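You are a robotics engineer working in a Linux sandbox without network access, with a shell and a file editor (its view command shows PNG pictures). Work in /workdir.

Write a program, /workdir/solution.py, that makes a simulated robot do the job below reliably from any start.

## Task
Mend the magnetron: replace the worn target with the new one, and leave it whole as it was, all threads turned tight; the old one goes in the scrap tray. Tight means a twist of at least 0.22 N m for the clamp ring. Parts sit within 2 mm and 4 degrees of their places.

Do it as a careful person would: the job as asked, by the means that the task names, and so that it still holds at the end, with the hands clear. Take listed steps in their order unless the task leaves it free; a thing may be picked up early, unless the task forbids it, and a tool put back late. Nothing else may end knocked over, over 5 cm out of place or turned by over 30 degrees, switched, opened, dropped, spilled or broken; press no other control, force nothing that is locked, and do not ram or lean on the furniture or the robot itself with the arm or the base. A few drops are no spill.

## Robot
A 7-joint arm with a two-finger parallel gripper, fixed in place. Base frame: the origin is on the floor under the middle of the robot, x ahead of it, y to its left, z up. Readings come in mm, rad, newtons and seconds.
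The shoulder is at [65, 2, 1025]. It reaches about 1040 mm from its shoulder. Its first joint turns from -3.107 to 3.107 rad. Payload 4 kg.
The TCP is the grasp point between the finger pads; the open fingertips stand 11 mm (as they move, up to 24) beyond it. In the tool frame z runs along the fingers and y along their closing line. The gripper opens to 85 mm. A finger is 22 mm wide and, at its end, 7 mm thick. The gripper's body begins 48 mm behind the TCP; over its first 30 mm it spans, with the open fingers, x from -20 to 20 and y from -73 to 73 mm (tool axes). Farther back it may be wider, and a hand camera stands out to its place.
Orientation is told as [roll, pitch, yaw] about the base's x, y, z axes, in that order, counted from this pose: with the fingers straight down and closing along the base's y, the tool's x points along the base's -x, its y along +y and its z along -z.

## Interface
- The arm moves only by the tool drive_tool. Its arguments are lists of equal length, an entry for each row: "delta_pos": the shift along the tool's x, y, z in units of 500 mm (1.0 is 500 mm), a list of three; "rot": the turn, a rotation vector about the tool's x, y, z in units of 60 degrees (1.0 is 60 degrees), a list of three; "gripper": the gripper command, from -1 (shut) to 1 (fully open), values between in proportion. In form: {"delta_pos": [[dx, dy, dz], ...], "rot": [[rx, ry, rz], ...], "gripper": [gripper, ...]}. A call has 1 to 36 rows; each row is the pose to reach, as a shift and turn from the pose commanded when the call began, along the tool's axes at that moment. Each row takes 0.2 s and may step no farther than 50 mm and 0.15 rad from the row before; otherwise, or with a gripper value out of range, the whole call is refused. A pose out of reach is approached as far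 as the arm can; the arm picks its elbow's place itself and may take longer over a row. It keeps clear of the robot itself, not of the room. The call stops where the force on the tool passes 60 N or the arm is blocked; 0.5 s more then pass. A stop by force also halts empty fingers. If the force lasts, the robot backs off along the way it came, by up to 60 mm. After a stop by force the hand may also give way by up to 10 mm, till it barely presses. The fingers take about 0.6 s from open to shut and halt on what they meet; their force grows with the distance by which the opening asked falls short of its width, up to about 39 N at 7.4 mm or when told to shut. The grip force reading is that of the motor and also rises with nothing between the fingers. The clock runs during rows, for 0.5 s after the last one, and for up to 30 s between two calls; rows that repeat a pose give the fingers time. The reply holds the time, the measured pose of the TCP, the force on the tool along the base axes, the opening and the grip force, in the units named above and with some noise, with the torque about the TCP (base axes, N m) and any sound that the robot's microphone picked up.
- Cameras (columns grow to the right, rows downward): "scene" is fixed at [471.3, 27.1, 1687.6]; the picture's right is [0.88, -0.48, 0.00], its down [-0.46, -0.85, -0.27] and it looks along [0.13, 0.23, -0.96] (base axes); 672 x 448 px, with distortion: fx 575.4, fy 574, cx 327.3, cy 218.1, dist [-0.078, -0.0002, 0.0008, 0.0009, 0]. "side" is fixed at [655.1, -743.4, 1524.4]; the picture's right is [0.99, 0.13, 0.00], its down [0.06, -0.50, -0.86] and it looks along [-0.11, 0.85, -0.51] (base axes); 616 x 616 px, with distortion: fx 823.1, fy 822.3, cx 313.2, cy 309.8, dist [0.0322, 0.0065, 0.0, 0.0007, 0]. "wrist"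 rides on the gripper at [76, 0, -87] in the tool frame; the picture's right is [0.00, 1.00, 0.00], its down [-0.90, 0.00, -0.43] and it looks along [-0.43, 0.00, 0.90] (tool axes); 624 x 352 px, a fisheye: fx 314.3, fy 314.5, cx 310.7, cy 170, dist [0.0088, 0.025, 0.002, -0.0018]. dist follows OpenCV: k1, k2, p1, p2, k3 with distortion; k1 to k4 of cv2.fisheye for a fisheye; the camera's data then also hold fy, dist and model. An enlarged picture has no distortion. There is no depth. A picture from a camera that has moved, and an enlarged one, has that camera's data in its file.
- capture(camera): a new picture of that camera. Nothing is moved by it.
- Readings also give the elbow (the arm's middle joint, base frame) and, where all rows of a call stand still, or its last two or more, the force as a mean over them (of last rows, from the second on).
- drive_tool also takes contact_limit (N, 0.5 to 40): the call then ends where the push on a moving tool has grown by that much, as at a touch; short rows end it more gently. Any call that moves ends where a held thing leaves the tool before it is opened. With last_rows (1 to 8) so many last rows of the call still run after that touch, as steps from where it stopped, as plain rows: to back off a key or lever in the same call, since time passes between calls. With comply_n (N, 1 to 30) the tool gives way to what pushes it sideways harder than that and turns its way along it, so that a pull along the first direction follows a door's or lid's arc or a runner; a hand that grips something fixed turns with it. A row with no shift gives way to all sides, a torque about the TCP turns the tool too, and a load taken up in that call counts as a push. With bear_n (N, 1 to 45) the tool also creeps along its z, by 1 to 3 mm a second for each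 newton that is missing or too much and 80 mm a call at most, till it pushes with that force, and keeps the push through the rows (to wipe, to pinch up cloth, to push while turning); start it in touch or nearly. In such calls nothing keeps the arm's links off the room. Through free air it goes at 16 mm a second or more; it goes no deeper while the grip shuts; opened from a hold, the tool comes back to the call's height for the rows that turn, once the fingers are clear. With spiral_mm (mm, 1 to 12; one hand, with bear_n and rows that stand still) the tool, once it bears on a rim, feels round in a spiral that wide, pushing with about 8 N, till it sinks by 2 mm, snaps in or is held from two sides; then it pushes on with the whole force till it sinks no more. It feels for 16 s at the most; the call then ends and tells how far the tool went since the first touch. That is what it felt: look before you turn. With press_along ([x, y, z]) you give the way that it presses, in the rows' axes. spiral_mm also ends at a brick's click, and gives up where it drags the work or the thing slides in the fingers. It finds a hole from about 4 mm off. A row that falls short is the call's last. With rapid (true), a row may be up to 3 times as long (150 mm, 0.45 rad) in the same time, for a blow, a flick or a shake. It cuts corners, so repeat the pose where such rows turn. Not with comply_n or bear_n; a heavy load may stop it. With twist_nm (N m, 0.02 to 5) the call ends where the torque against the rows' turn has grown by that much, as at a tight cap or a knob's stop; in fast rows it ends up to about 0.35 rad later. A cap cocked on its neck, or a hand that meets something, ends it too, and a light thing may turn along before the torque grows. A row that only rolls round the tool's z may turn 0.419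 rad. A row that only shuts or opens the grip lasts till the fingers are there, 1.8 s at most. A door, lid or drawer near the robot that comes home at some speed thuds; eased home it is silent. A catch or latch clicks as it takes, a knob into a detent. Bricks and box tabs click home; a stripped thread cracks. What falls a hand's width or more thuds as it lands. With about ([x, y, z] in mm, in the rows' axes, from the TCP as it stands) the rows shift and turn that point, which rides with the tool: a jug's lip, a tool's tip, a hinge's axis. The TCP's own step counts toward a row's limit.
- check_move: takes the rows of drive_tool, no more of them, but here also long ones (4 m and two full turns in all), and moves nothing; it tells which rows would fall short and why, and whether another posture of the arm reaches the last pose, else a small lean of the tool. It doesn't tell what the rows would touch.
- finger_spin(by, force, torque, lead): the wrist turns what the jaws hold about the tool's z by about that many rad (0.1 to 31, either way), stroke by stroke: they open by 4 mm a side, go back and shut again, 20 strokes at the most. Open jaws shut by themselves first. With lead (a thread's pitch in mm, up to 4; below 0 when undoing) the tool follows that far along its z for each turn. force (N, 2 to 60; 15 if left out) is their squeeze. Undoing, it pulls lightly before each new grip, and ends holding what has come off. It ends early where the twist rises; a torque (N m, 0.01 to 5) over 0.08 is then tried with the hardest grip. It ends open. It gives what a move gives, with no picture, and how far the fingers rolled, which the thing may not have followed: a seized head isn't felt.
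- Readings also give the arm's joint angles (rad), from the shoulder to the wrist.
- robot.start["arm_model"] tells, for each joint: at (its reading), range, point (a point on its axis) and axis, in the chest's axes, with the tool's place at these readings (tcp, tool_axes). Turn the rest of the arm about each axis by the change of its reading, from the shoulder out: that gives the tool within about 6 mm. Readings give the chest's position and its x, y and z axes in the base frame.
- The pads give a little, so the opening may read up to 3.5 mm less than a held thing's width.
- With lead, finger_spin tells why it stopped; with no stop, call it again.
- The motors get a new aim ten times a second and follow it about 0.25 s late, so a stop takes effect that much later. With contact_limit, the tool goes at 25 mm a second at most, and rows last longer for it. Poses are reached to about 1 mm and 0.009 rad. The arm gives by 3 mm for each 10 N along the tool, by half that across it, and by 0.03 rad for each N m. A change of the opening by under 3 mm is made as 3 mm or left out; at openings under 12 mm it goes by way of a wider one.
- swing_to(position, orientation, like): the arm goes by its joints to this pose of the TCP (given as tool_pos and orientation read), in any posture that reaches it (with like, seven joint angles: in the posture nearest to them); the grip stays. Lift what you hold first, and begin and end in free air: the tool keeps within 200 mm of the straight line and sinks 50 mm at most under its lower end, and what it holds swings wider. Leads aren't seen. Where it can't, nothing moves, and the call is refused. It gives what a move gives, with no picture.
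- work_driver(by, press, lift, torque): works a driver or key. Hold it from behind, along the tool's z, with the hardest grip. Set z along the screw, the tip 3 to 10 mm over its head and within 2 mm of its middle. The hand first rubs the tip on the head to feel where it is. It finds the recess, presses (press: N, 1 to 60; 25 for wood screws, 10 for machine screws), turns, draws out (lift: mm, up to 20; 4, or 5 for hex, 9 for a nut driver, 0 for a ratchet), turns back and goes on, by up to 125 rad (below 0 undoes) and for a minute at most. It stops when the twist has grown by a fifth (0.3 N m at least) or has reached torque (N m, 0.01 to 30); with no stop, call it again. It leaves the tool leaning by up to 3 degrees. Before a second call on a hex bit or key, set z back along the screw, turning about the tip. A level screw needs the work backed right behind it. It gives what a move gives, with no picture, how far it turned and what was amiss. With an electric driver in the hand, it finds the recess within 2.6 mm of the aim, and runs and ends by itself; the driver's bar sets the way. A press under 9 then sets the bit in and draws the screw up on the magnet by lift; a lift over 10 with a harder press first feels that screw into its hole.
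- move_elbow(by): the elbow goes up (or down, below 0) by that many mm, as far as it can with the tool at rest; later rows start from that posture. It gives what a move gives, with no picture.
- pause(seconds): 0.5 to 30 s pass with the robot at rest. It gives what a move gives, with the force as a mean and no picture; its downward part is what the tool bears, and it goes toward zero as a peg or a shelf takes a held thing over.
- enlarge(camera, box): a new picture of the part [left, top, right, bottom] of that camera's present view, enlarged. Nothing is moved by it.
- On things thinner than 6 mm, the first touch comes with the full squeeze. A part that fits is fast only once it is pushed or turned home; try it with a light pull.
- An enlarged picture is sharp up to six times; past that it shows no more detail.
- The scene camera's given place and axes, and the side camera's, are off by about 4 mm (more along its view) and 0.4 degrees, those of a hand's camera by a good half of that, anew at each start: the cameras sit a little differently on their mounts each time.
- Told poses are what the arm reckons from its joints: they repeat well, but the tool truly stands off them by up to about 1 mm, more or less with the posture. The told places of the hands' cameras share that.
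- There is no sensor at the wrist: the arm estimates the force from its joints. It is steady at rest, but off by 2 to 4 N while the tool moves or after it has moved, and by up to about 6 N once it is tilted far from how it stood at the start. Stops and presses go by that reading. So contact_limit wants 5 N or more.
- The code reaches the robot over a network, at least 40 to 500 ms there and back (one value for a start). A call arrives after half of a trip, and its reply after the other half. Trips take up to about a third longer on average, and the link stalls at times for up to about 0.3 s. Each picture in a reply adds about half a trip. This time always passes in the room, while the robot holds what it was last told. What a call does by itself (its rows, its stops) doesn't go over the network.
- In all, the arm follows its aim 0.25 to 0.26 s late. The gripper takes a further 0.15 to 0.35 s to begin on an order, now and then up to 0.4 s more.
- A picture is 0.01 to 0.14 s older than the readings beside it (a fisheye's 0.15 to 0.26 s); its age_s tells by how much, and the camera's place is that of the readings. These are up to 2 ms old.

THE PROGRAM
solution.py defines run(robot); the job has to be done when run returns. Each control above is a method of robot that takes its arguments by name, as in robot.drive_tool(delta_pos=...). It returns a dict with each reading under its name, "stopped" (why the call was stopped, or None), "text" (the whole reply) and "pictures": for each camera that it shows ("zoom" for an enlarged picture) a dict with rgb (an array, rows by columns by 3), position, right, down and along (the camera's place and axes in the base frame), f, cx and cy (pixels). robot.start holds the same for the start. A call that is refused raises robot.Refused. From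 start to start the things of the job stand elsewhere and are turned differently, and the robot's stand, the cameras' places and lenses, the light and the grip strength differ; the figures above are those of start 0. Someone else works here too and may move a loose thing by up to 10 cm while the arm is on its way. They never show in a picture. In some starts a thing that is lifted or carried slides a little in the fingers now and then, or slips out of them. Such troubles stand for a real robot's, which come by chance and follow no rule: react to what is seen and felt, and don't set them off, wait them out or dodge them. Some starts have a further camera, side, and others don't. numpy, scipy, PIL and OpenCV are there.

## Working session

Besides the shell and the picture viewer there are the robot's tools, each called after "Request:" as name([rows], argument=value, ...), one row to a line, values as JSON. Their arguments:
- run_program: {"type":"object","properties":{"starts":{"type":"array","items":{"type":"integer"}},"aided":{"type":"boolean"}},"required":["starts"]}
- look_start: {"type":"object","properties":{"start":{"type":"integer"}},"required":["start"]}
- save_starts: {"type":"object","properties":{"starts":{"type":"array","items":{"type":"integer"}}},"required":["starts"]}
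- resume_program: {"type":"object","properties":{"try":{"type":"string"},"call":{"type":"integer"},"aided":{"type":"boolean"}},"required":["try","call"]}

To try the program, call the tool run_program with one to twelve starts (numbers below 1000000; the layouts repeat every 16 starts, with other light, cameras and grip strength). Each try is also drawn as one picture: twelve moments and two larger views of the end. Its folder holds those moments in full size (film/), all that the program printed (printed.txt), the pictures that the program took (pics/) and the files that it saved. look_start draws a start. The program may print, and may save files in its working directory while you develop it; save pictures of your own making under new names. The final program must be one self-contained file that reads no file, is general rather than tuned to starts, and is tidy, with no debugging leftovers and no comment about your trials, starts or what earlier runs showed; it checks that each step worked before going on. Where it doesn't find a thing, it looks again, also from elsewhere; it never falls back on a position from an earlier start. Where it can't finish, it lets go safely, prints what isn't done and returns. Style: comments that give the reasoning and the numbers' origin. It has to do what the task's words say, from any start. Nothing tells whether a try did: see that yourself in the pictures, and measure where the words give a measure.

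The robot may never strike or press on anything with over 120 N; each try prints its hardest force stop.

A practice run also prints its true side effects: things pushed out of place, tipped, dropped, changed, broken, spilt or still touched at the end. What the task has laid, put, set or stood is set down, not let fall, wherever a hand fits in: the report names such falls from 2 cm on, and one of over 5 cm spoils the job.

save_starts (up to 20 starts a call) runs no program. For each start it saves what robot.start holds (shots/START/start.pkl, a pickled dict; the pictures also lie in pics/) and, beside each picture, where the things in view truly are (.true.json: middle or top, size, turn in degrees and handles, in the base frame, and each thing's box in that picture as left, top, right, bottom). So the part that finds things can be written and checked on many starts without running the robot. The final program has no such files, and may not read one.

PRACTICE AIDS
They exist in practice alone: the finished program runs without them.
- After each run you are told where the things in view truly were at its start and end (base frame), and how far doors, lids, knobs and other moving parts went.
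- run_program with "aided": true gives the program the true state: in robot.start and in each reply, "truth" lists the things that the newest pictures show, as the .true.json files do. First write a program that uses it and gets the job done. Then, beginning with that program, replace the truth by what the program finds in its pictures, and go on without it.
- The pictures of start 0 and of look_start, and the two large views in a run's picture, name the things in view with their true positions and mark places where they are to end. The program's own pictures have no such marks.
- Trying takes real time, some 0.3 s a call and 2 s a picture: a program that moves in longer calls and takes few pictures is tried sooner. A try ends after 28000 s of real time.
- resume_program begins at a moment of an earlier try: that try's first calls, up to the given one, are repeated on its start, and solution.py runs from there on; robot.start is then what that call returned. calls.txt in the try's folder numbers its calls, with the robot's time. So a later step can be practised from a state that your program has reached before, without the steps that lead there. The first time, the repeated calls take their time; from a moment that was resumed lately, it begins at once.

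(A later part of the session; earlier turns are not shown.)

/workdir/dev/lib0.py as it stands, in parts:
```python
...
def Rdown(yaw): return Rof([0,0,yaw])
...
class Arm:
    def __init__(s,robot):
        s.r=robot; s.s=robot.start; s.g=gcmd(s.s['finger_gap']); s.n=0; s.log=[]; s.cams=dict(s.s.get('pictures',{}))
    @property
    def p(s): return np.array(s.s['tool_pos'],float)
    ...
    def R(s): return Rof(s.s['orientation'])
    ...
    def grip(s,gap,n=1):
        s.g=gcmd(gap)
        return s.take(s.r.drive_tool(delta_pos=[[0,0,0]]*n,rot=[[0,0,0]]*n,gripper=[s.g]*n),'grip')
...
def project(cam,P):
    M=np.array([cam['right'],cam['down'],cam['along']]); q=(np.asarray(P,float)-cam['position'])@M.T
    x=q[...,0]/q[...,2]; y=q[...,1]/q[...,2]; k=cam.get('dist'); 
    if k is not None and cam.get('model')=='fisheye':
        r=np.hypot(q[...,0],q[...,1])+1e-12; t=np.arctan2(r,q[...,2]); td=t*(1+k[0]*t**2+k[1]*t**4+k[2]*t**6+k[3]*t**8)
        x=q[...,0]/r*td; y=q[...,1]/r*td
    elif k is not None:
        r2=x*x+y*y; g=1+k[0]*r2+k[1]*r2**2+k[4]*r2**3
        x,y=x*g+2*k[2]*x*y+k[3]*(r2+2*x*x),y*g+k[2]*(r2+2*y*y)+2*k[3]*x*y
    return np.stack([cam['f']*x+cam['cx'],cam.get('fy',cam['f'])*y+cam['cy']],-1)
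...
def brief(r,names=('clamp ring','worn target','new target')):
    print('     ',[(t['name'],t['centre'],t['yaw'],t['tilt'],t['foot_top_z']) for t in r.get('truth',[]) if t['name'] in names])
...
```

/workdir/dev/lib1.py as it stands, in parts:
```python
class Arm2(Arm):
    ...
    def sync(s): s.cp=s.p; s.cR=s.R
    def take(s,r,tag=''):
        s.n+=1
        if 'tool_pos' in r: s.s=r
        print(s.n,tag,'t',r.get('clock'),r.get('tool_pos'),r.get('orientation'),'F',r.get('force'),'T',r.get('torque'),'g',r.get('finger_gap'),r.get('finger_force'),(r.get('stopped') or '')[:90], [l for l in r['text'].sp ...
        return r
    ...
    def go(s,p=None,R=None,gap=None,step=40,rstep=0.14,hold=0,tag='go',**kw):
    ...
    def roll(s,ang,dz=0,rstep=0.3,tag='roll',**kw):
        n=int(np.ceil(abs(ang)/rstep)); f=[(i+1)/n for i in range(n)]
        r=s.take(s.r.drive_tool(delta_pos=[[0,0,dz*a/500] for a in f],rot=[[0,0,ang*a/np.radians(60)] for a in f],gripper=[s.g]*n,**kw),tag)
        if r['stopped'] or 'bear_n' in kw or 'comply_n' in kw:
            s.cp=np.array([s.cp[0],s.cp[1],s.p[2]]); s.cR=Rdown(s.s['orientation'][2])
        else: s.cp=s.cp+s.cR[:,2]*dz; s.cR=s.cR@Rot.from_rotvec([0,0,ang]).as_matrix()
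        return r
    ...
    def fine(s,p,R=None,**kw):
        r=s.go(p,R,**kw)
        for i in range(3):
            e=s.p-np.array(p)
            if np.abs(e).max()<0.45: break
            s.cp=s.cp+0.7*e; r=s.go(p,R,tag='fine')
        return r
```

```bash
cd /workdir; d=$(ls -d runs/* | tail -1); echo $d; cat $d/printed.txt | sed -e "s/('shield.*//" -e "s/stopped in //"| cut -c1-160 | grep -v fine
```

```text
runs/010_start0
1 go t 136.3 [576.5, 331.8, 900.3] [0.004, 0.002, -2.273] F [0.8, -3.1, 0.4] T [0.63, 0.2, -0.03] g 55.5 0.0  
2 go t 137.5 [576.8, 331.9, 830.6] [0.005, 0.002, -2.269] F [2.1, -0.5, 0.8] T [0.05, 0.39, 0.05] g 55.5 0.1  
8 go t 143.1 [576.2, 331.3, 769.3] [0.005, 0.0, -2.269] F [1.1, -1.8, -0.2] T [0.39, 0.35, 0.1] g 55.5 0.0  
9 grip t 144.8 [576.0, 331.8, 770.5] [0.005, 0.005, -2.269] F [1.5, -1.0, 2.5] T [0.34, 0.19, 0.04] g 38.0 38.6  
10 go t 146.0 [575.4, 331.6, 879.6] [0.005, 0.002, -2.269] F [0.8, -0.6, -1.2] T [0.21, 0.03, 0.01] g 38.0 39.1  
11 go t 148.4 [522.8, 268.0, 879.0] [0.002, -0.005, -1.047] F [2.3, -1.3, 0.2] T [0.38, 0.58, -0.01] g 38.0 38.1  
      [('new target', [524.0, 267.0, 856.0], 94.0, 0, [848.0, 863.0]), ('clamp ring', [424.0, 339.0, 751.0], 62.0, 0, [740.0, 763.0]), 
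12 go t 149.4 [523.3, 268.3, 850.0] [0.004, -0.005, -1.049] F [1.9, -3.4, -0.4] T [0.52, 0.37, 0.14] g 38.0 38.9  
14 go t 151.8 [522.8, 269.3, 844.0] [0.002, -0.003, -1.049] F [0.8, -0.7, -0.6] T [0.15, 0.22, -0.11] g 38.0 38.8 row 5: the force on the tool changed by as muc
15 grip t 153.0 [523.5, 268.8, 844.7] [0.002, -0.003, -1.049] F [1.4, -1.2, 0.1] T [0.25, 0.32, -0.03] g 54.8 0.1  
16 go t 153.8 [522.7, 269.1, 880.4] [0.004, -0.003, -1.049] F [0.9, -1.2, 1.0] T [0.3, 0.12, 0.06] g 54.8 0.0  
      [('new target', [523.0, 269.0, 817.0], 95.0, 0, [810.0, 824.0]), ('clamp ring', [424.0, 339.0, 751.0], 62.0, 0, [740.0, 763.0]), 
17 go t 155.4 [424.0, 339.4, 880.6] [0.005, -0.007, -1.044] F [0.8, -1.7, -0.5] T [0.47, 0.06, 0.03] g 62.0 0.0  
18 go t 156.4 [424.1, 339.1, 800.1] [0.001, -0.005, -1.044] F [0.9, 2.1, 1.3] T [-0.18, 0.13, -0.06] g 62.0 0.0  
19 go t 157.2 [424.3, 339.6, 765.0] [0.003, -0.003, -1.044] F [2.8, -1.0, 0.5] T [0.15, 0.41, -0.02] g 62.0 0.0  
20 grip t 158.9 [423.8, 339.1, 764.7] [0.001, -0.003, -1.044] F [2.7, -1.1, 0.7] T [0.2, 0.41, 0.01] g 47.2 38.4  
21 go t 160.2 [423.6, 339.3, 881.4] [0.001, -0.003, -1.044] F [-0.2, -1.3, -1.6] T [0.22, 0.17, -0.17] g 47.2 38.8  
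22 go t 161.6 [523.3, 269.2, 879.6] [0.0, -0.002, -1.044] F [1.5, -1.9, 1.8] T [0.27, 0.41, -0.01] g 47.2 38.9  
23 roll t 163.0 [523.5, 269.1, 880.9] [-0.002, -0.005, 0.129] F [0.4, 0.5, -1.5] T [-0.03, 0.1, -0.04] g 47.2 39.1  
24 go t 163.8 [522.9, 269.3, 855.3] [-0.002, -0.005, 0.127] F [0.9, -0.4, -0.8] T [0.02, 0.16, 0.17] g 47.2 38.2  
      [('new target', [523.0, 269.0, 817.0], 95.0, 0, [810.0, 824.0]), ('clamp ring', [523.0, 269.0, 842.0], 130.0, 0, [830.0, 854.0]), 
28 go t 169.8 [523.4, 269.0, 831.5] [-0.002, -0.006, 0.134] F [-0.4, 0.7, 1.4] T [-0.09, -0.19, 0.16] g 46.8 37.9 row 14: the force on the tool changed by as mu
      [('new target', [523.0, 269.0, 817.0], 95.0, 0, [810.0, 824.0]), ('clamp ring', [523.0, 269.0, 818.0], 128.0, 0, [807.0, 830.0]), 
29 go t 170.8 [523.4, 269.0, 831.5] [-0.002, -0.006, 0.134] F [-1.5, -0.3, 5.4] T [-0.06, -0.17, 0.16] g 46.8 37.6  
30 roll t 174.2 [523.2, 268.2, 831.3] [-0.002, -0.005, -1.218] F [-1.2, 0.1, 3.7] T [-0.06, 0.08, 0.07] g 46.8 37.7  
31 roll t 177.6 [522.5, 268.4, 830.9] [0.0, -0.004, -2.564] F [-0.3, -3.0, 4.8] T [0.45, 0.73, 0.14] g 46.8 37.8  
32 roll t 180.9 [522.7, 269.1, 830.7] [0.0, -0.001, 2.366] F [1.1, -1.4, 5.0] T [0.35, 0.75, 0.01] g 46.8 37.7  
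33 roll t 184.8 [523.2, 269.3, 830.5] [0.0, -0.004, 1.014] F [-1.2, -0.6, 3.2] T [0.13, 0.01, 0.19] g 46.8 38.0  
      [('new target', [523.0, 269.0, 817.0], 95.0, 0, [810.0, 824.0]), ('clamp ring', [523.0, 269.0, 817.0], 178.0, 0, [806.0, 829.0]), 
34 go t 185.7 [523.2, 269.3, 830.5] [0.0, -0.003, 1.012] F [-0.2, 0.0, -0.3] T [0.16, -0.04, 0.19] g 46.8 38.4  
35 grip t 187.1 [523.2, 269.3, 830.5] [0.0, -0.002, 1.012] F [-0.4, -0.2, -0.6] T [0.17, -0.02, 0.16] g 62.5 0.0  
36 roll t 192.0 [523.8, 268.8, 831.5] [0.005, -0.004, -0.225] F [-0.3, -1.1, -0.4] T [0.29, 0.03, 0.02] g 62.5 0.0  
37 grip t 193.7 [523.7, 268.7, 831.0] [0.003, -0.002, -0.225] F [-0.1, -1.3, -0.2] T [0.33, 0.03, 0.04] g 48.5 38.6  
38 go t 194.5 [523.7, 268.7, 831.0] [0.003, -0.004, -0.225] F [-0.6, -1.9, 3.5] T [0.3, 0.08, 0.06] g 48.5 38.7  
39 roll t 197.9 [522.9, 268.4, 830.7] [0.002, -0.004, -1.573] F [-0.4, -2.1, 6.6] T [0.0, 0.73, 0.01] g 48.5 39.0  
40 roll t 201.7 [522.5, 268.6, 830.4] [0.002, 0.0, -2.922] F [-1.1, -1.2, 1.6] T [0.3, 0.36, 0.06] g 48.5 38.2  
41 roll t 205.1 [522.7, 269.5, 830.2] [0.0, -0.002, 2.012] F [-0.3, -0.3, 1.4] T [0.42, 0.02, -0.07] g 48.5 38.6  
42 roll t 208.9 [523.7, 268.8, 829.8] [0.002, -0.003, 0.656] F [-1.3, -0.1, 5.5] T [-0.25, -0.01, 0.15] g 48.5 38.8  
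      [('new target', [523.0, 269.0, 817.0], 95.0, 0, [810.0, 824.0]), ('clamp ring', [523.0, 269.0, 817.0], -132.0, 0, [805.0, 828.0]), 
43 go t 209.9 [523.7, 268.8, 829.7] [0.0, -0.003, 0.656] F [0.8, -1.0, 2.2] T [0.7, 0.31, 0.03] g 48.5 39.0  
44 grip t 211.1 [523.7, 268.8, 829.7] [0.0, -0.004, 0.658] F [0.4, 0.0, 0.7] T [0.15, 0.1, 0.02] g 62.5 0.1  
45 roll t 216.5 [524.2, 268.7, 829.5] [0.005, -0.002, -0.065] F [1.5, 0.4, 0.4] T [-0.04, 0.23, 0.09] g 62.5 0.0  
46 grip t 218.4 [523.4, 268.6, 830.2] [0.004, -0.002, -0.065] F [2.2, -0.8, 2.1] T [0.11, 0.47, 0.08] g 48.0 38.5  
47 go t 219.2 [523.4, 268.6, 830.2] [0.004, -0.002, -0.065] F [1.8, -1.2, 5.5] T [0.02, 0.51, 0.06] g 48.0 38.4  
48 roll t 222.6 [523.2, 268.4, 829.9] [0.0, -0.003, -1.416] F [0.6, -1.6, 5.1] T [0.4, 0.02, 0.04] g 48.0 38.8  
49 roll t 226.4 [522.5, 268.8, 829.4] [0.0, 0.0, -2.763] F [0.2, -0.7, 4.7] T [-0.17, 0.15, 0.03] g 48.0 38.3  
50 roll t 229.8 [522.7, 269.1, 829.0] [0.0, 0.0, 2.166] F [-1.1, -0.8, 3.2] T [0.64, -0.21, 0.09] g 48.0 38.4  
51 roll t 233.2 [523.0, 268.9, 828.7] [0.002, -0.003, 0.817] F [1.1, -1.7, 4.0] T [0.48, 0.34, -0.1] g 48.0 38.3  
      [('new target', [523.0, 269.0, 817.0], 95.0, 0, [810.0, 824.0]), ('clamp ring', [523.0, 269.0, 816.0], -80.0, 0, [804.0, 827.0]), 
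52 go t 234.1 [523.0, 268.9, 828.7] [0.002, -0.003, 0.817] F [1.5, -1.0, 1.1] T [0.31, -0.04, -0.1] g 48.0 38.4  
53 grip t 235.3 [523.1, 268.9, 828.7] [0.002, -0.003, 0.817] F [1.7, -0.9, 0.9] T [0.25, 0.22, -0.06] g 62.0 0.0  
54 roll t 241.0 [523.1, 269.1, 829.4] [0.004, -0.002, 0.157] F [0.8, -1.1, -0.7] T [0.28, 0.07, 0.01] g 62.0 0.1  
55 grip t 242.9 [523.4, 268.9, 829.3] [0.004, -0.002, 0.157] F [0.6, -0.9, 0.8] T [0.17, 0.24, 0.01] g 46.8 39.0  
56 go t 243.7 [523.4, 268.9, 829.3] [0.004, -0.002, 0.157] F [-0.2, -1.8, 4.6] T [0.18, 0.23, 0.0] g 46.8 38.9  
57 roll t 247.1 [523.1, 268.4, 829.0] [0.002, -0.004, -1.194] F [0.2, -2.9, 4.9] T [0.24, 0.69, -0.11] g 46.8 38.0  
58 roll t 250.7 [522.7, 268.6, 828.7] [0.0, -0.003, -2.496] F [3.7, 0.2, -0.6] T [0.09, 0.59, -0.32] g 46.8 38.2 row 14: the torque grew by the amount asked; th
      [('new target', [523.0, 269.0, 817.0], 95.0, 0, [810.0, 824.0]), ('clamp ring', [523.0, 269.0, 815.0], 128.0, 0, [804.0, 827.0]), 
     | joint angles: [0.07, 0.942, -0.873, 1.457, 0.766, 1.107, -0.443] | joints allow a turn about the tool's z of: [3.84, -3.665] | row 14: the torque grew by
59 creep t 251.7 [522.7, 268.6, 828.7] [0.0, -0.004, -2.503] F [2.5, 0.8, -1.4] T [-0.31, 0.15, -0.25] g 46.8 38.6  
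60 creep t 252.5 [522.7, 268.6, 828.6] [0.0, -0.002, -2.52] F [2.2, -1.1, 0.0] T [0.6, 0.65, 0.33] g 46.8 38.7  
61 creep t 253.3 [522.7, 268.6, 828.6] [0.0, -0.002, -2.541] F [1.0, -1.2, -0.6] T [0.95, 0.36, 0.44] g 46.8 38.2  
62 creep t 254.1 [522.7, 268.6, 828.6] [0.0, -0.003, -2.559] F [0.5, 0.3, -1.1] T [0.12, -0.11, 0.43] g 46.8 38.3  
63 creep t 254.9 [522.7, 268.6, 828.6] [0.0, -0.002, -2.574] F [0.5, 1.6, -1.0] T [-0.69, -0.14, 0.36] g 46.8 38.5  
64 creep t 255.7 [522.7, 268.6, 828.6] [0.0, -0.002, -2.592] F [1.2, -0.2, -1.1] T [0.4, 0.11, 0.71] g 46.8 38.3  
65 creep t 256.5 [522.7, 268.6, 828.5] [0.001, -0.004, -2.609] F [0.7, 0.8, -0.5] T [-0.09, -0.21, 0.74] g 46.8 38.2  
66 creep t 257.3 [522.7, 268.7, 828.5] [0.002, -0.003, -2.628] F [0.6, 1.8, -1.2] T [-0.63, -0.23, 0.6] g 46.8 38.4  
67 creep t 258.1 [522.7, 268.7, 828.5] [0.002, -0.006, -2.648] F [1.5, 0.0, -1.1] T [0.18, 0.09, 0.93] g 46.8 38.2  
68 creep t 258.9 [522.7, 268.7, 828.4] [0.002, -0.005, -2.664] F [1.7, 1.1, -0.6] T [-0.63, 0.09, 0.74] g 46.8 38.5  
      [('new target', [523.0, 269.0, 817.0], 95.0, 0, [810.0, 824.0]), ('clamp ring', [523.0, 269.0, 815.0], 119.0, 0, [804.0, 827.0]), 
end
                                                                                                                                                                
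```

```bash
cd /workdir
tail -22 runs/010_start0/calls.txt | head -14 | tr '\n' ';'
cat > dev/e7.py <<'EOF'
def run(robot):
  try: job(robot)
  finally: print(' '*1600)
def job(robot):
    a=Arm2(robot)
    def hand():
        r=robot.enlarge(camera='wrist',box=[190,150,430,352]); brief(r,('clamp ring',))
    def creep(d,n):
        out=[]
        for k in range(n):
            r=robot.drive_tool(delta_pos=[[0,0,0]]*3,rot=[[0,0,d/np.radians(60)]]*3,gripper=[-1]*3); a.s=r
            out.append((r['orientation'][2],r['torque'][2]))
            x=[l for l in r['text'].split('\n') if not l.startswith(('clock','tool_pos','orientation','force:','torque:','finger_','elbow','chest','joint','mean force'))]
            if x: print(x)
        print(out); a.sync()
    a.grip(62); hand(); a.grip(0); creep(-0.03,12); a.grip(62); hand(); a.grip(0); creep(0.03,30); a.grip(62); hand()
    a.grip(0); creep(-0.03,12); hand()
EOF
cat dev/lib0.py dev/lib1.py dev/e7.py > solution.py
```

```text
143 229.8 s drive_tool;144 233.2 s drive_tool;145 233.3 s enlarge;146 234.1 s drive_tool;147 235.3 s drive_tool;148 241.0 s drive_tool;149 242.9 s drive_tool;150 243.7 s drive_tool;151 247.1 s drive_tool;152 250.7 s drive_tool;153 250.8 s enlarge;154 251.7 s drive_tool;155 252.5 s drive_tool;156 253.3 s drive_tool;
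```

Request:
resume_program(try="runs/010_start0", call=164, aided=true)

```text
start 0: the program ran to its end; ended at 340 s after 64 calls; force stops 0; side effects: head ring is still touched; picture: runs/011_start0/film.png
truly, at the start (base frame, mm): new target middle [576.0, 332.0, 747.0], turned 24.0 degrees; shield middle [523.0, 269.0, 808.0], turned -45.0 degrees; dust cover middle [523.0, 269.0, 842.0], turned -45.0 degrees; scrap tray top [693.0, 198.0, 744.0], turned -45.0 degrees
truly, at the end (base frame, mm): new target middle [523.0, 269.0, 817.0], turned 86.0 degrees; clamp ring middle [523.0, 269.0, 815.0], turned 115.0 degrees; shield middle [453.0, 170.0, 767.0], turned -45.0 degrees; dust cover middle [368.0, 268.0, 752.0], turned -45.0 degrees; worn target middle [694.0, 198.0, 751.0], turned -45.0 degrees; scrap tray top [693.0, 198.0, 744.0], turned -45.0 degrees; scrap tray middle [693.0, 198.0, 750.0], turned -45.0 degrees; magnetron leaflet middle [712.0, 435.0, 873.0], turned -42.0 degrees; white specimen carton inner wall middle [224.0, 490.0, 741.0], turned to 0.0 degrees (shut 90.0, open 0.0); white specimen carton wall top middle [205.0, 509.0, 741.0], turned to 0.0 degrees (shut 90.0, open 0.0); white specimen carton right front ear middle [261.0, 602.0, 741.0], turned to -0.0 degrees (shut 90.0, open 0.0); white specimen carton front wall middle [185.0, 529.0, 741.0], turned to -0.0 degrees (shut 90.0, open 0.0)
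truly, parts that move: white specimen carton inner wall turns from 90 (shut) to 0 (open) degrees: 0 at the start, 0 to 0 on the way, 0 at the end; white specimen carton wall top turns from 90 (shut) to 0 (open) degrees: 0 at the start, 0 to 0 on the way, 0 at the end; white specimen carton right front ear turns from 90 (shut) to 0 (open) degrees: -0 at the start, -0 to -0 on the way, -0 at the end; white specimen carton front wall turns from 90 (shut) to 0 (open) degrees: -0 at the start, -0 to -0 on the way, -0 at the end; white specimen carton left front ear turns from 90 (shut) to 0 (open) degrees: -0 at the start, -0 to -0 on the way, -0 at the end; white specimen carton right side turns from 90 (shut) to 0 (open) degrees: -0 at the start, -0 to -0 on the way, -0 at the end
(-2.615, 0.79), (-2.641, 0.62), (-2.67, 0.67), (-2.699, 1.09), (-2.726, 0.9), (-2.754, 0.7), (-2.785, 1.08), (-2.815, 1.03), (-2.85, 0.96), (-2.881, 1.07), (-2.91, 0.6), (-2.944, 0.66), (-2.974, 0.53), (-3.009, 0.65), (-3.045, 0.41), (-3.069, 0.41), (-3.108, 0.51), (-3.134, 0.4), (3.117, 0.29), (3.086, 0.23), (3.054, 0.04), (3.021, 0.16)]
5 grip t 322.5 [522.8, 268.6, 827.6] [0.0, 0.0, 3.016] F [0.1, -0.6, 0.0] T [0.23, 0.06, 0.04] g 62.5 0.2  
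      [('clamp ring', [523.0, 269.0, 815.0], 112.0, 0, [804.0, 827.0])]
6 grip t 324.4 [522.7, 268.6, 827.5] [0.0, 0.0, 3.014] F [-0.3, -0.3, 0.8] T [-0.28, -0.05, -0.45] g 46.8 38.4  
[(3.023, -1.1), (3.046, -0.92), (3.084, -0.95), (3.11, -0.8), (3.14, -0.95), (-3.112, -0.8), (-3.079, -0.71), (-3.049, -0.77), (-3.016, -0.6), (-2.986, -0.62), (-2.955, -0.65), (-2.92, -0.58)]
      [('clamp ring', [523.0, 269.0, 815.0], 115.0, 0, [804.0, 827.0])]
```

```bash
cd /workdir; d=$(ls -d runs/* | tail -1); echo $d; cat $d/printed.txt | head -30 | cut -c1-600
```

```text
runs/011_start0
1 grip t 265.2 [522.9, 268.7, 827.6] [0.0, -0.001, -2.728] F [1.7, -1.3, -0.2] T [0.27, 0.34, 0.12] g 62.5 0.0  
      [('clamp ring', [523.0, 269.0, 815.0], 117.0, 0, [804.0, 827.0])]
2 grip t 267.6 [523.0, 268.7, 827.8] [0.0, -0.002, -2.725] F [2.1, -1.8, -0.1] T [0.67, 0.35, 0.14] g 47.2 38.1  
[(-2.698, -0.15), (-2.677, -0.5), (-2.658, -0.87), (-2.628, -0.55), (-2.595, -0.42), (-2.557, -0.17), (-2.524, -0.5), (-2.493, -0.39), (-2.459, 0.09), (-2.428, -0.06), (-2.395, 0.22), (-2.368, 0.15)]
3 grip t 283.4 [523.1, 268.9, 827.8] [0.0, -0.003, -2.367] F [0.1, -2.0, -0.5] T [0.3, 0.03, 0.12] g 62.5 0.0  
      [('clamp ring', [523.0, 269.0, 815.0], 134.0, 0, [804.0, 827.0])]
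4 grip t 285.3 [523.2, 269.0, 827.9] [0.0, -0.003, -2.367] F [-0.8, -2.7, -0.7] T [0.43, -0.29, 0.15] g 46.8 38.8  
[(-2.395, 0.01), (-2.423, -0.1), (-2.455, -0.19), (-2.482, -0.19), (-2.506, 0.02), (-2.538, 0.11), (-2.56, 0.81), (-2.586, 0.59), (-2.615, 0.79), (-2.641, 0.62), (-2.67, 0.67), (-2.699, 1.09), (-2.726, 0.9), (-2.754, 0.7), (-2.785, 1.08), (-2.815, 1.03), (-2.85, 0.96), (-2.881, 1.07), (-2.91, 0.6), (-2.944, 0.66), (-2.974, 0.53), (-3.009, 0.65), (-3.045, 0.41), (-3.069, 0.41), (-3.108, 0.51), (-3.134, 0.4), (3.117, 0.29), (3.086, 0.23), (3.054, 0.04), (3.021, 0.16)]
5 grip t 322.5 [522.8, 268.6, 827.6] [0.0, 0.0, 3.016] F [0.1, -0.6, 0.0] T [0.23, 0.06, 0.04] g 62.5 0.2  
      [('clamp ring', [523.0, 269.0, 815.0], 112.0, 0, [804.0, 827.0])]
6 grip t 324.4 [522.7, 268.6, 827.5] [0.0, 0.0, 3.014] F [-0.3, -0.3, 0.8] T [-0.28, -0.05, -0.45] g 46.8 38.4  
[(3.023, -1.1), (3.046, -0.92), (3.084, -0.95), (3.11, -0.8), (3.14, -0.95), (-3.112, -0.8), (-3.079, -0.71), (-3.049, -0.77), (-3.016, -0.6), (-2.986, -0.62), (-2.955, -0.65), (-2.92, -0.58)]
      [('clamp ring', [523.0, 269.0, 815.0], 115.0, 0, [804.0, 827.0])]
                                                                                                                                                                                                                                                                                                                                                                                                                                                                                                                                                                                                                        
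```

```bash
cd /workdir
cat runs/009_start0/pics/*_zoom.json | head -c 700; echo
cat > dev/e8.py <<'EOF'
def tip(g): return 11+np.sqrt(57.5**2-(37-(85-g)/2)**2)-44
SH=[]
def run(robot):
  try: job(robot)
  except Exception as e:
    import traceback; traceback.print_exc()
  finally:
    pickle.dump(SH,open('shots.pkl','wb')); print(' '*1600)
def job(robot):
    a=Arm2(robot); T={}
    def note(r,tag,c):
        cam=dict(r['pictures'][c]); cam['rgb']=cv2.imencode('.png',cam['rgb'])[1]
        tr=[t for t in r.get('truth',[]) if 'carton' not in t['name']]
        SH.append(dict(tag=tag,cam=cam,p=a.p,R=a.R,gap=a.s['finger_gap'],truth=tr))
        for t in tr:
            c0=np.array(t.get('centre',t.get('top')),float)
            if t['name']=='scrap tray': c0[2]=744
            if t['name'] in T and t['name']!=a.held and np.linalg.norm(T[t['name']][0]-c0)>4: print('## MOVED',tag,t['name'],T[t['name']][0],c0,t.get('tilt'))
            T[t['name']]=(c0,t)
        return r['pictures'][c]
    a.held=None
    def cap(c,tag): return note(robot.capture(camera=c),tag,c)
    W=robot.start['pictures']['wrist']; M0=a.R.T@np.array([W['right'],W['down'],W['along']]).T; t0=a.R.T@(W['position']-a.p)
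    def zoom(P,rad,tag):
        M=a.R@M0; cam=dict(W,position=a.p+a.R@t0,right=M[:,0],down=M[:,1],along=M[:,2])
        u=project(cam,np.array([P],float))[0]; h=rad/np.linalg.norm(P-cam['position'])*W['f']
        H,Wd=W['rgb'].shape[:2]
        note(robot.enlarge(camera='wrist',box=[int(max(0,u[0]-h)),int(max(0,u[1]-h)),int(min(Wd,u[0]+h)),int(min(H,u[1]+h))]),tag,'zoom')
    def hand(name,tag):
        zoom(a.p+a.R@[0,0,22],45,'hand '+name+' '+tag)
        t=T[name][1]; print('## HAND',name,tag,np.round(a.R.T@(T[name][0]-a.p),1),t['tilt'],a.s['finger_gap'])
    def yawof(xy,psi): return np.arctan2(xy[1],xy[0]-60)+psi
    def turn(psi,xy):
        want=np.pi+psi; a.roll(a.s['joint angles'][6]-want,rstep=0.4); a.go(R=Rdown(a.s['orientation'][2]))
    note(robot.start,'start scene','scene'); note(robot.start,'start wrist','wrist')
    x,y=T['shield'][0][:2]; my=np.radians(T['shield'][1]['yaw'])
    az=np.arctan2(y,x-60); yaw=az-np.pi/2; R=Rdown(yaw)
    P=np.array([60+300*np.cos(az-0.9),300*np.sin(az-0.9),1080.])
    r=a.take(robot.swing_to(position=list(P),orientation=[0,0,yaw-0.9],like=[az-0.9,0.3,0,1.5,0,1.3,np.pi/2]),'swing'); a.cp=P; a.cR=Rdown(yaw-0.9)
    cap('scene','park'); cap('wrist','park')
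    a.go([x,y,1050],R); cap('scene','above'); cap('wrist','above')
    a.go([x,y,910])
    for k,psi in enumerate([-0.6,-2.2,-3.8,-5.4]):
        turn(psi,(x,y)); zoom(np.array([x,y,820]),55,'cal'); cap('wrist','cal')
    turn(-np.pi/2,(x,y))
    Rm=Rot.from_euler('z',my).as_matrix()[:2,:2]
    obst=[T['new target'][0][:2],T['scrap tray'][0][:2]]; spots={}
    for n in ('dust cover','shield','clamp ring'):
        C=[np.array([x,y])+Rm@v for v in ([-115,-80],[0,-120],[115,-85],[-130,-10],[-200,-70],[190,-75],[-60,-125],[60,-125])]
        spots[n]=max(C,key=lambda c:min(min(np.linalg.norm(c-o) for o in obst),110)); obst.append(spots[n])
    def bail(m): raise RuntimeError(m)
    def carry(name,p,R=None):
        r=a.go(p,R)
        if r['stopped'] or a.s['finger_gap']<10:
            cap('scene','drop'); cap('wrist','drop'); a.take(robot.pause(seconds=3)); cap('scene','drop'); print('## DROP',name,T[name][1]); bail('drop')
    def put(name,xy,zc,gap):
        carry(name,[*xy,a.cp[2]],Rdown(yawof(xy,-np.pi/2))); hand(name,'over'); cap('wrist','over spot'); carry(name,[*xy,zc+8]); hand(name,'low'); a.go([*xy,zc-5],step=3,contact_limit=6); a.grip(gap); a.go([*xy,900]); cap('wrist','put'); a.held=None
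    def lift(name,z):
        a.grip(0); a.held=name; carry(name,a.cp+[0,0,8]); carry(name,[*a.cp[:2],z]); hand(name,'lifted')
    def fetch(name,gap,dz,z,yw=None):
        for i in range(3):
            c=T[name][0]; a.go([*c[:2],900],Rdown(yawof(c,-np.pi/2) if yw is None else yw),gap=gap); cap('wrist','find '+name)
            c=T[name][0]; a.go([*c[:2],max(c[2]+75,850 if yw is not None else 0)]); zoom(c,45,'near '+name)
            if np.linalg.norm(T[name][0]-c)<3: break
        a.fine([*c[:2],c[2]+dz+25]); a.go([*c[:2],c[2]+dz],step=10); lift(name,z)
    def seat(name,zc,gap):
        carry(name,[x,y,a.cp[2]],R); hand(name,'over')
        t=T[name][0]; o=t[:2]-a.p[:2]; o=o if np.abs(o).max()>1.2 else 0*o
        a.fine([x-o[0],y-o[1],zc]); a.go([x-o[0],y-o[1],zc-70],step=3,contact_limit=7); hand(name,'seated')
    a.go([x,y,890],R,gap=40); a.fine([x,y,864.5]); lift('dust cover',885); put('dust cover',spots['dust cover'],774.5,40)
    a.go([x,y,900],R,gap=75); a.go([x,y,880]); zoom(np.array([x,y,825]),45,'top shield'); a.fine([x,y,835]); lift('shield',895); put('shield',spots['shield'],795,75)
    a.go([x,y,900],R,gap=62); a.go([x,y,880]); zoom(np.array([x,y,820]),45,'top ring'); a.roll(a.s['joint angles'][6]+2.6,rstep=0.4); a.fine([x,y,828.5])
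    tot=0; a.held='clamp ring'
    for i in range(6):
        a.grip(0); z0=a.p[2]; a.go([a.cp[0],a.cp[1],z0+3.5]); free=False
        for k in range(4):
            z1=a.p[2]; r=a.roll(-1.3,dz=-0.207,rstep=0.2,twist_nm=0.9); tot+=1.3
            if a.p[2]-z1>1.5: free=True; break
            if r['stopped']: break
        if free: break
        a.go(a.cp-[0,0,3.5]); a.grip(62); a.roll(a.s['joint angles'][6]+2.6,rstep=0.4)
    print('## UNDO',tot,free)
    carry('clamp ring',a.cp+[0,0,20]); carry('clamp ring',[x,y,880]); turn(-np.pi/2,(x,y)); hand('clamp ring','lifted'); put('clamp ring',spots['clamp ring'],764,62)
    a.go([x,y,900],R,gap=55); a.go([x,y,875]); zoom(np.array([x,y,820]),45,'top worn'); a.fine([x,y,817.5+tip(38)]); lift('worn target',870)
    cap('scene','tray'); put('worn target',T['scrap tray'][0][:2],775.3,55)
    c=T['new target'][0]; d=Rm.T@(c[:2]-[x,y]); out=np.array([np.sign(d[0]),0]) if abs(d[0])>abs(d[1]) else np.array([0,np.sign(d[1])]); out=Rm@out
    yw=np.arctan2(-out[1],-out[0]) if np.linalg.norm(d)<110 else my+np.pi/2
    psi=(yw-yawof(c,0))%(2*np.pi)-2*np.pi; psi=np.clip(psi,-5.9,-0.4); a.go([*c[:2],900]); turn(psi,c)
    fetch('new target',52,0.5+tip(38)+(2 if T['new target'][1]['tilt'] else 0),870,a.s['orientation'][2]); turn(-np.pi/2,c)
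    seat('new target',850,55); a.grip(55); a.go([x,y,875]); zoom(np.array([x,y,820]),45,'top new'); a.held=None; print('## TARGET',T['new target'][1]); a.go([x,y,900])
    fetch('clamp ring',62,13,875); carry('clamp ring',[x,y,875],R); turn(-0.5,(x,y)); R1=R; R=a.cR; seat('clamp ring',856,62); R=R1
    for i in range(6):
        a.go(a.cp-[0,0,2])
        for k in range(4):
            r=a.roll(1.3,dz=0.207,rstep=0.13,twist_nm=0.4)
            if r['stopped']: break
        if r['stopped']: break
        a.go(a.cp+[0,0,2]); a.grip(62); a.roll(a.s['joint angles'][6]-2.6,rstep=0.4); a.grip(0)
    print('## TIGHT',i,k,[a.roll(0.03)['torque'][2] for k in range(5)]); a.grip(62); a.go([x,y,880]); turn(-np.pi/2,(x,y)); zoom(np.array([x,y,820]),45,'top ring new'); a.held=None; print('## RING',T['clamp ring'][1]); a.go([x,y,900])
    fetch('shield',75,27.5,895); seat('shield',888,75); a.grip(75); a.go([x,y,880]); zoom(np.array([x,y,825]),45,'top shield new'); a.held=None; print('## SHIELD',T['shield'][1]); a.go([x,y,900])
    fetch('dust cover',40,22.5,890); seat('dust cover',876,40); a.grip(40); a.go([x,y,910]); zoom(np.array([x,y,825]),45,'top cover'); print('## COVER',T['dust cover'][1])
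EOF
cat dev/lib0.py dev/lib1.py dev/e8.py > solution.py
```

```text
{"position": [484.3, 333.9, 987.6], "right": [0.8659, 0.5003, -0.0018], "down": [0.4523, -0.7811, 0.4305], "along": [0.2139, -0.3735, -0.9026], "f": 691.1, "cx": 313.8, "cy": 98.5, "age_s": 0.217}{"position": [484.5, 334.6, 997.9], "right": [0.8657, 0.5004, -0.0035], "down": [0.4531, -0.7808, 0.4303], "along": [0.2126, -0.3741, -0.9027], "f": 691.1, "cx": 313.8, "cy": 98.5, "age_s": 0.218}{"position": [483.5, 334.6, 986.3], "right": [0.8655, 0.5009, 0.0039], "down": [0.4498, -0.7805, 0.4342], "along": [0.2205, -0.3741, -0.9008], "f": 691.1, "cx": 313.8, "cy": 98.5, "age_s": 0.228}{"position": [483.7, 335.3, 968.7], "right": [0.8649, 0.5021, 0.002], "down": [0.4523, -0.7808, 0.431], "along": 
```

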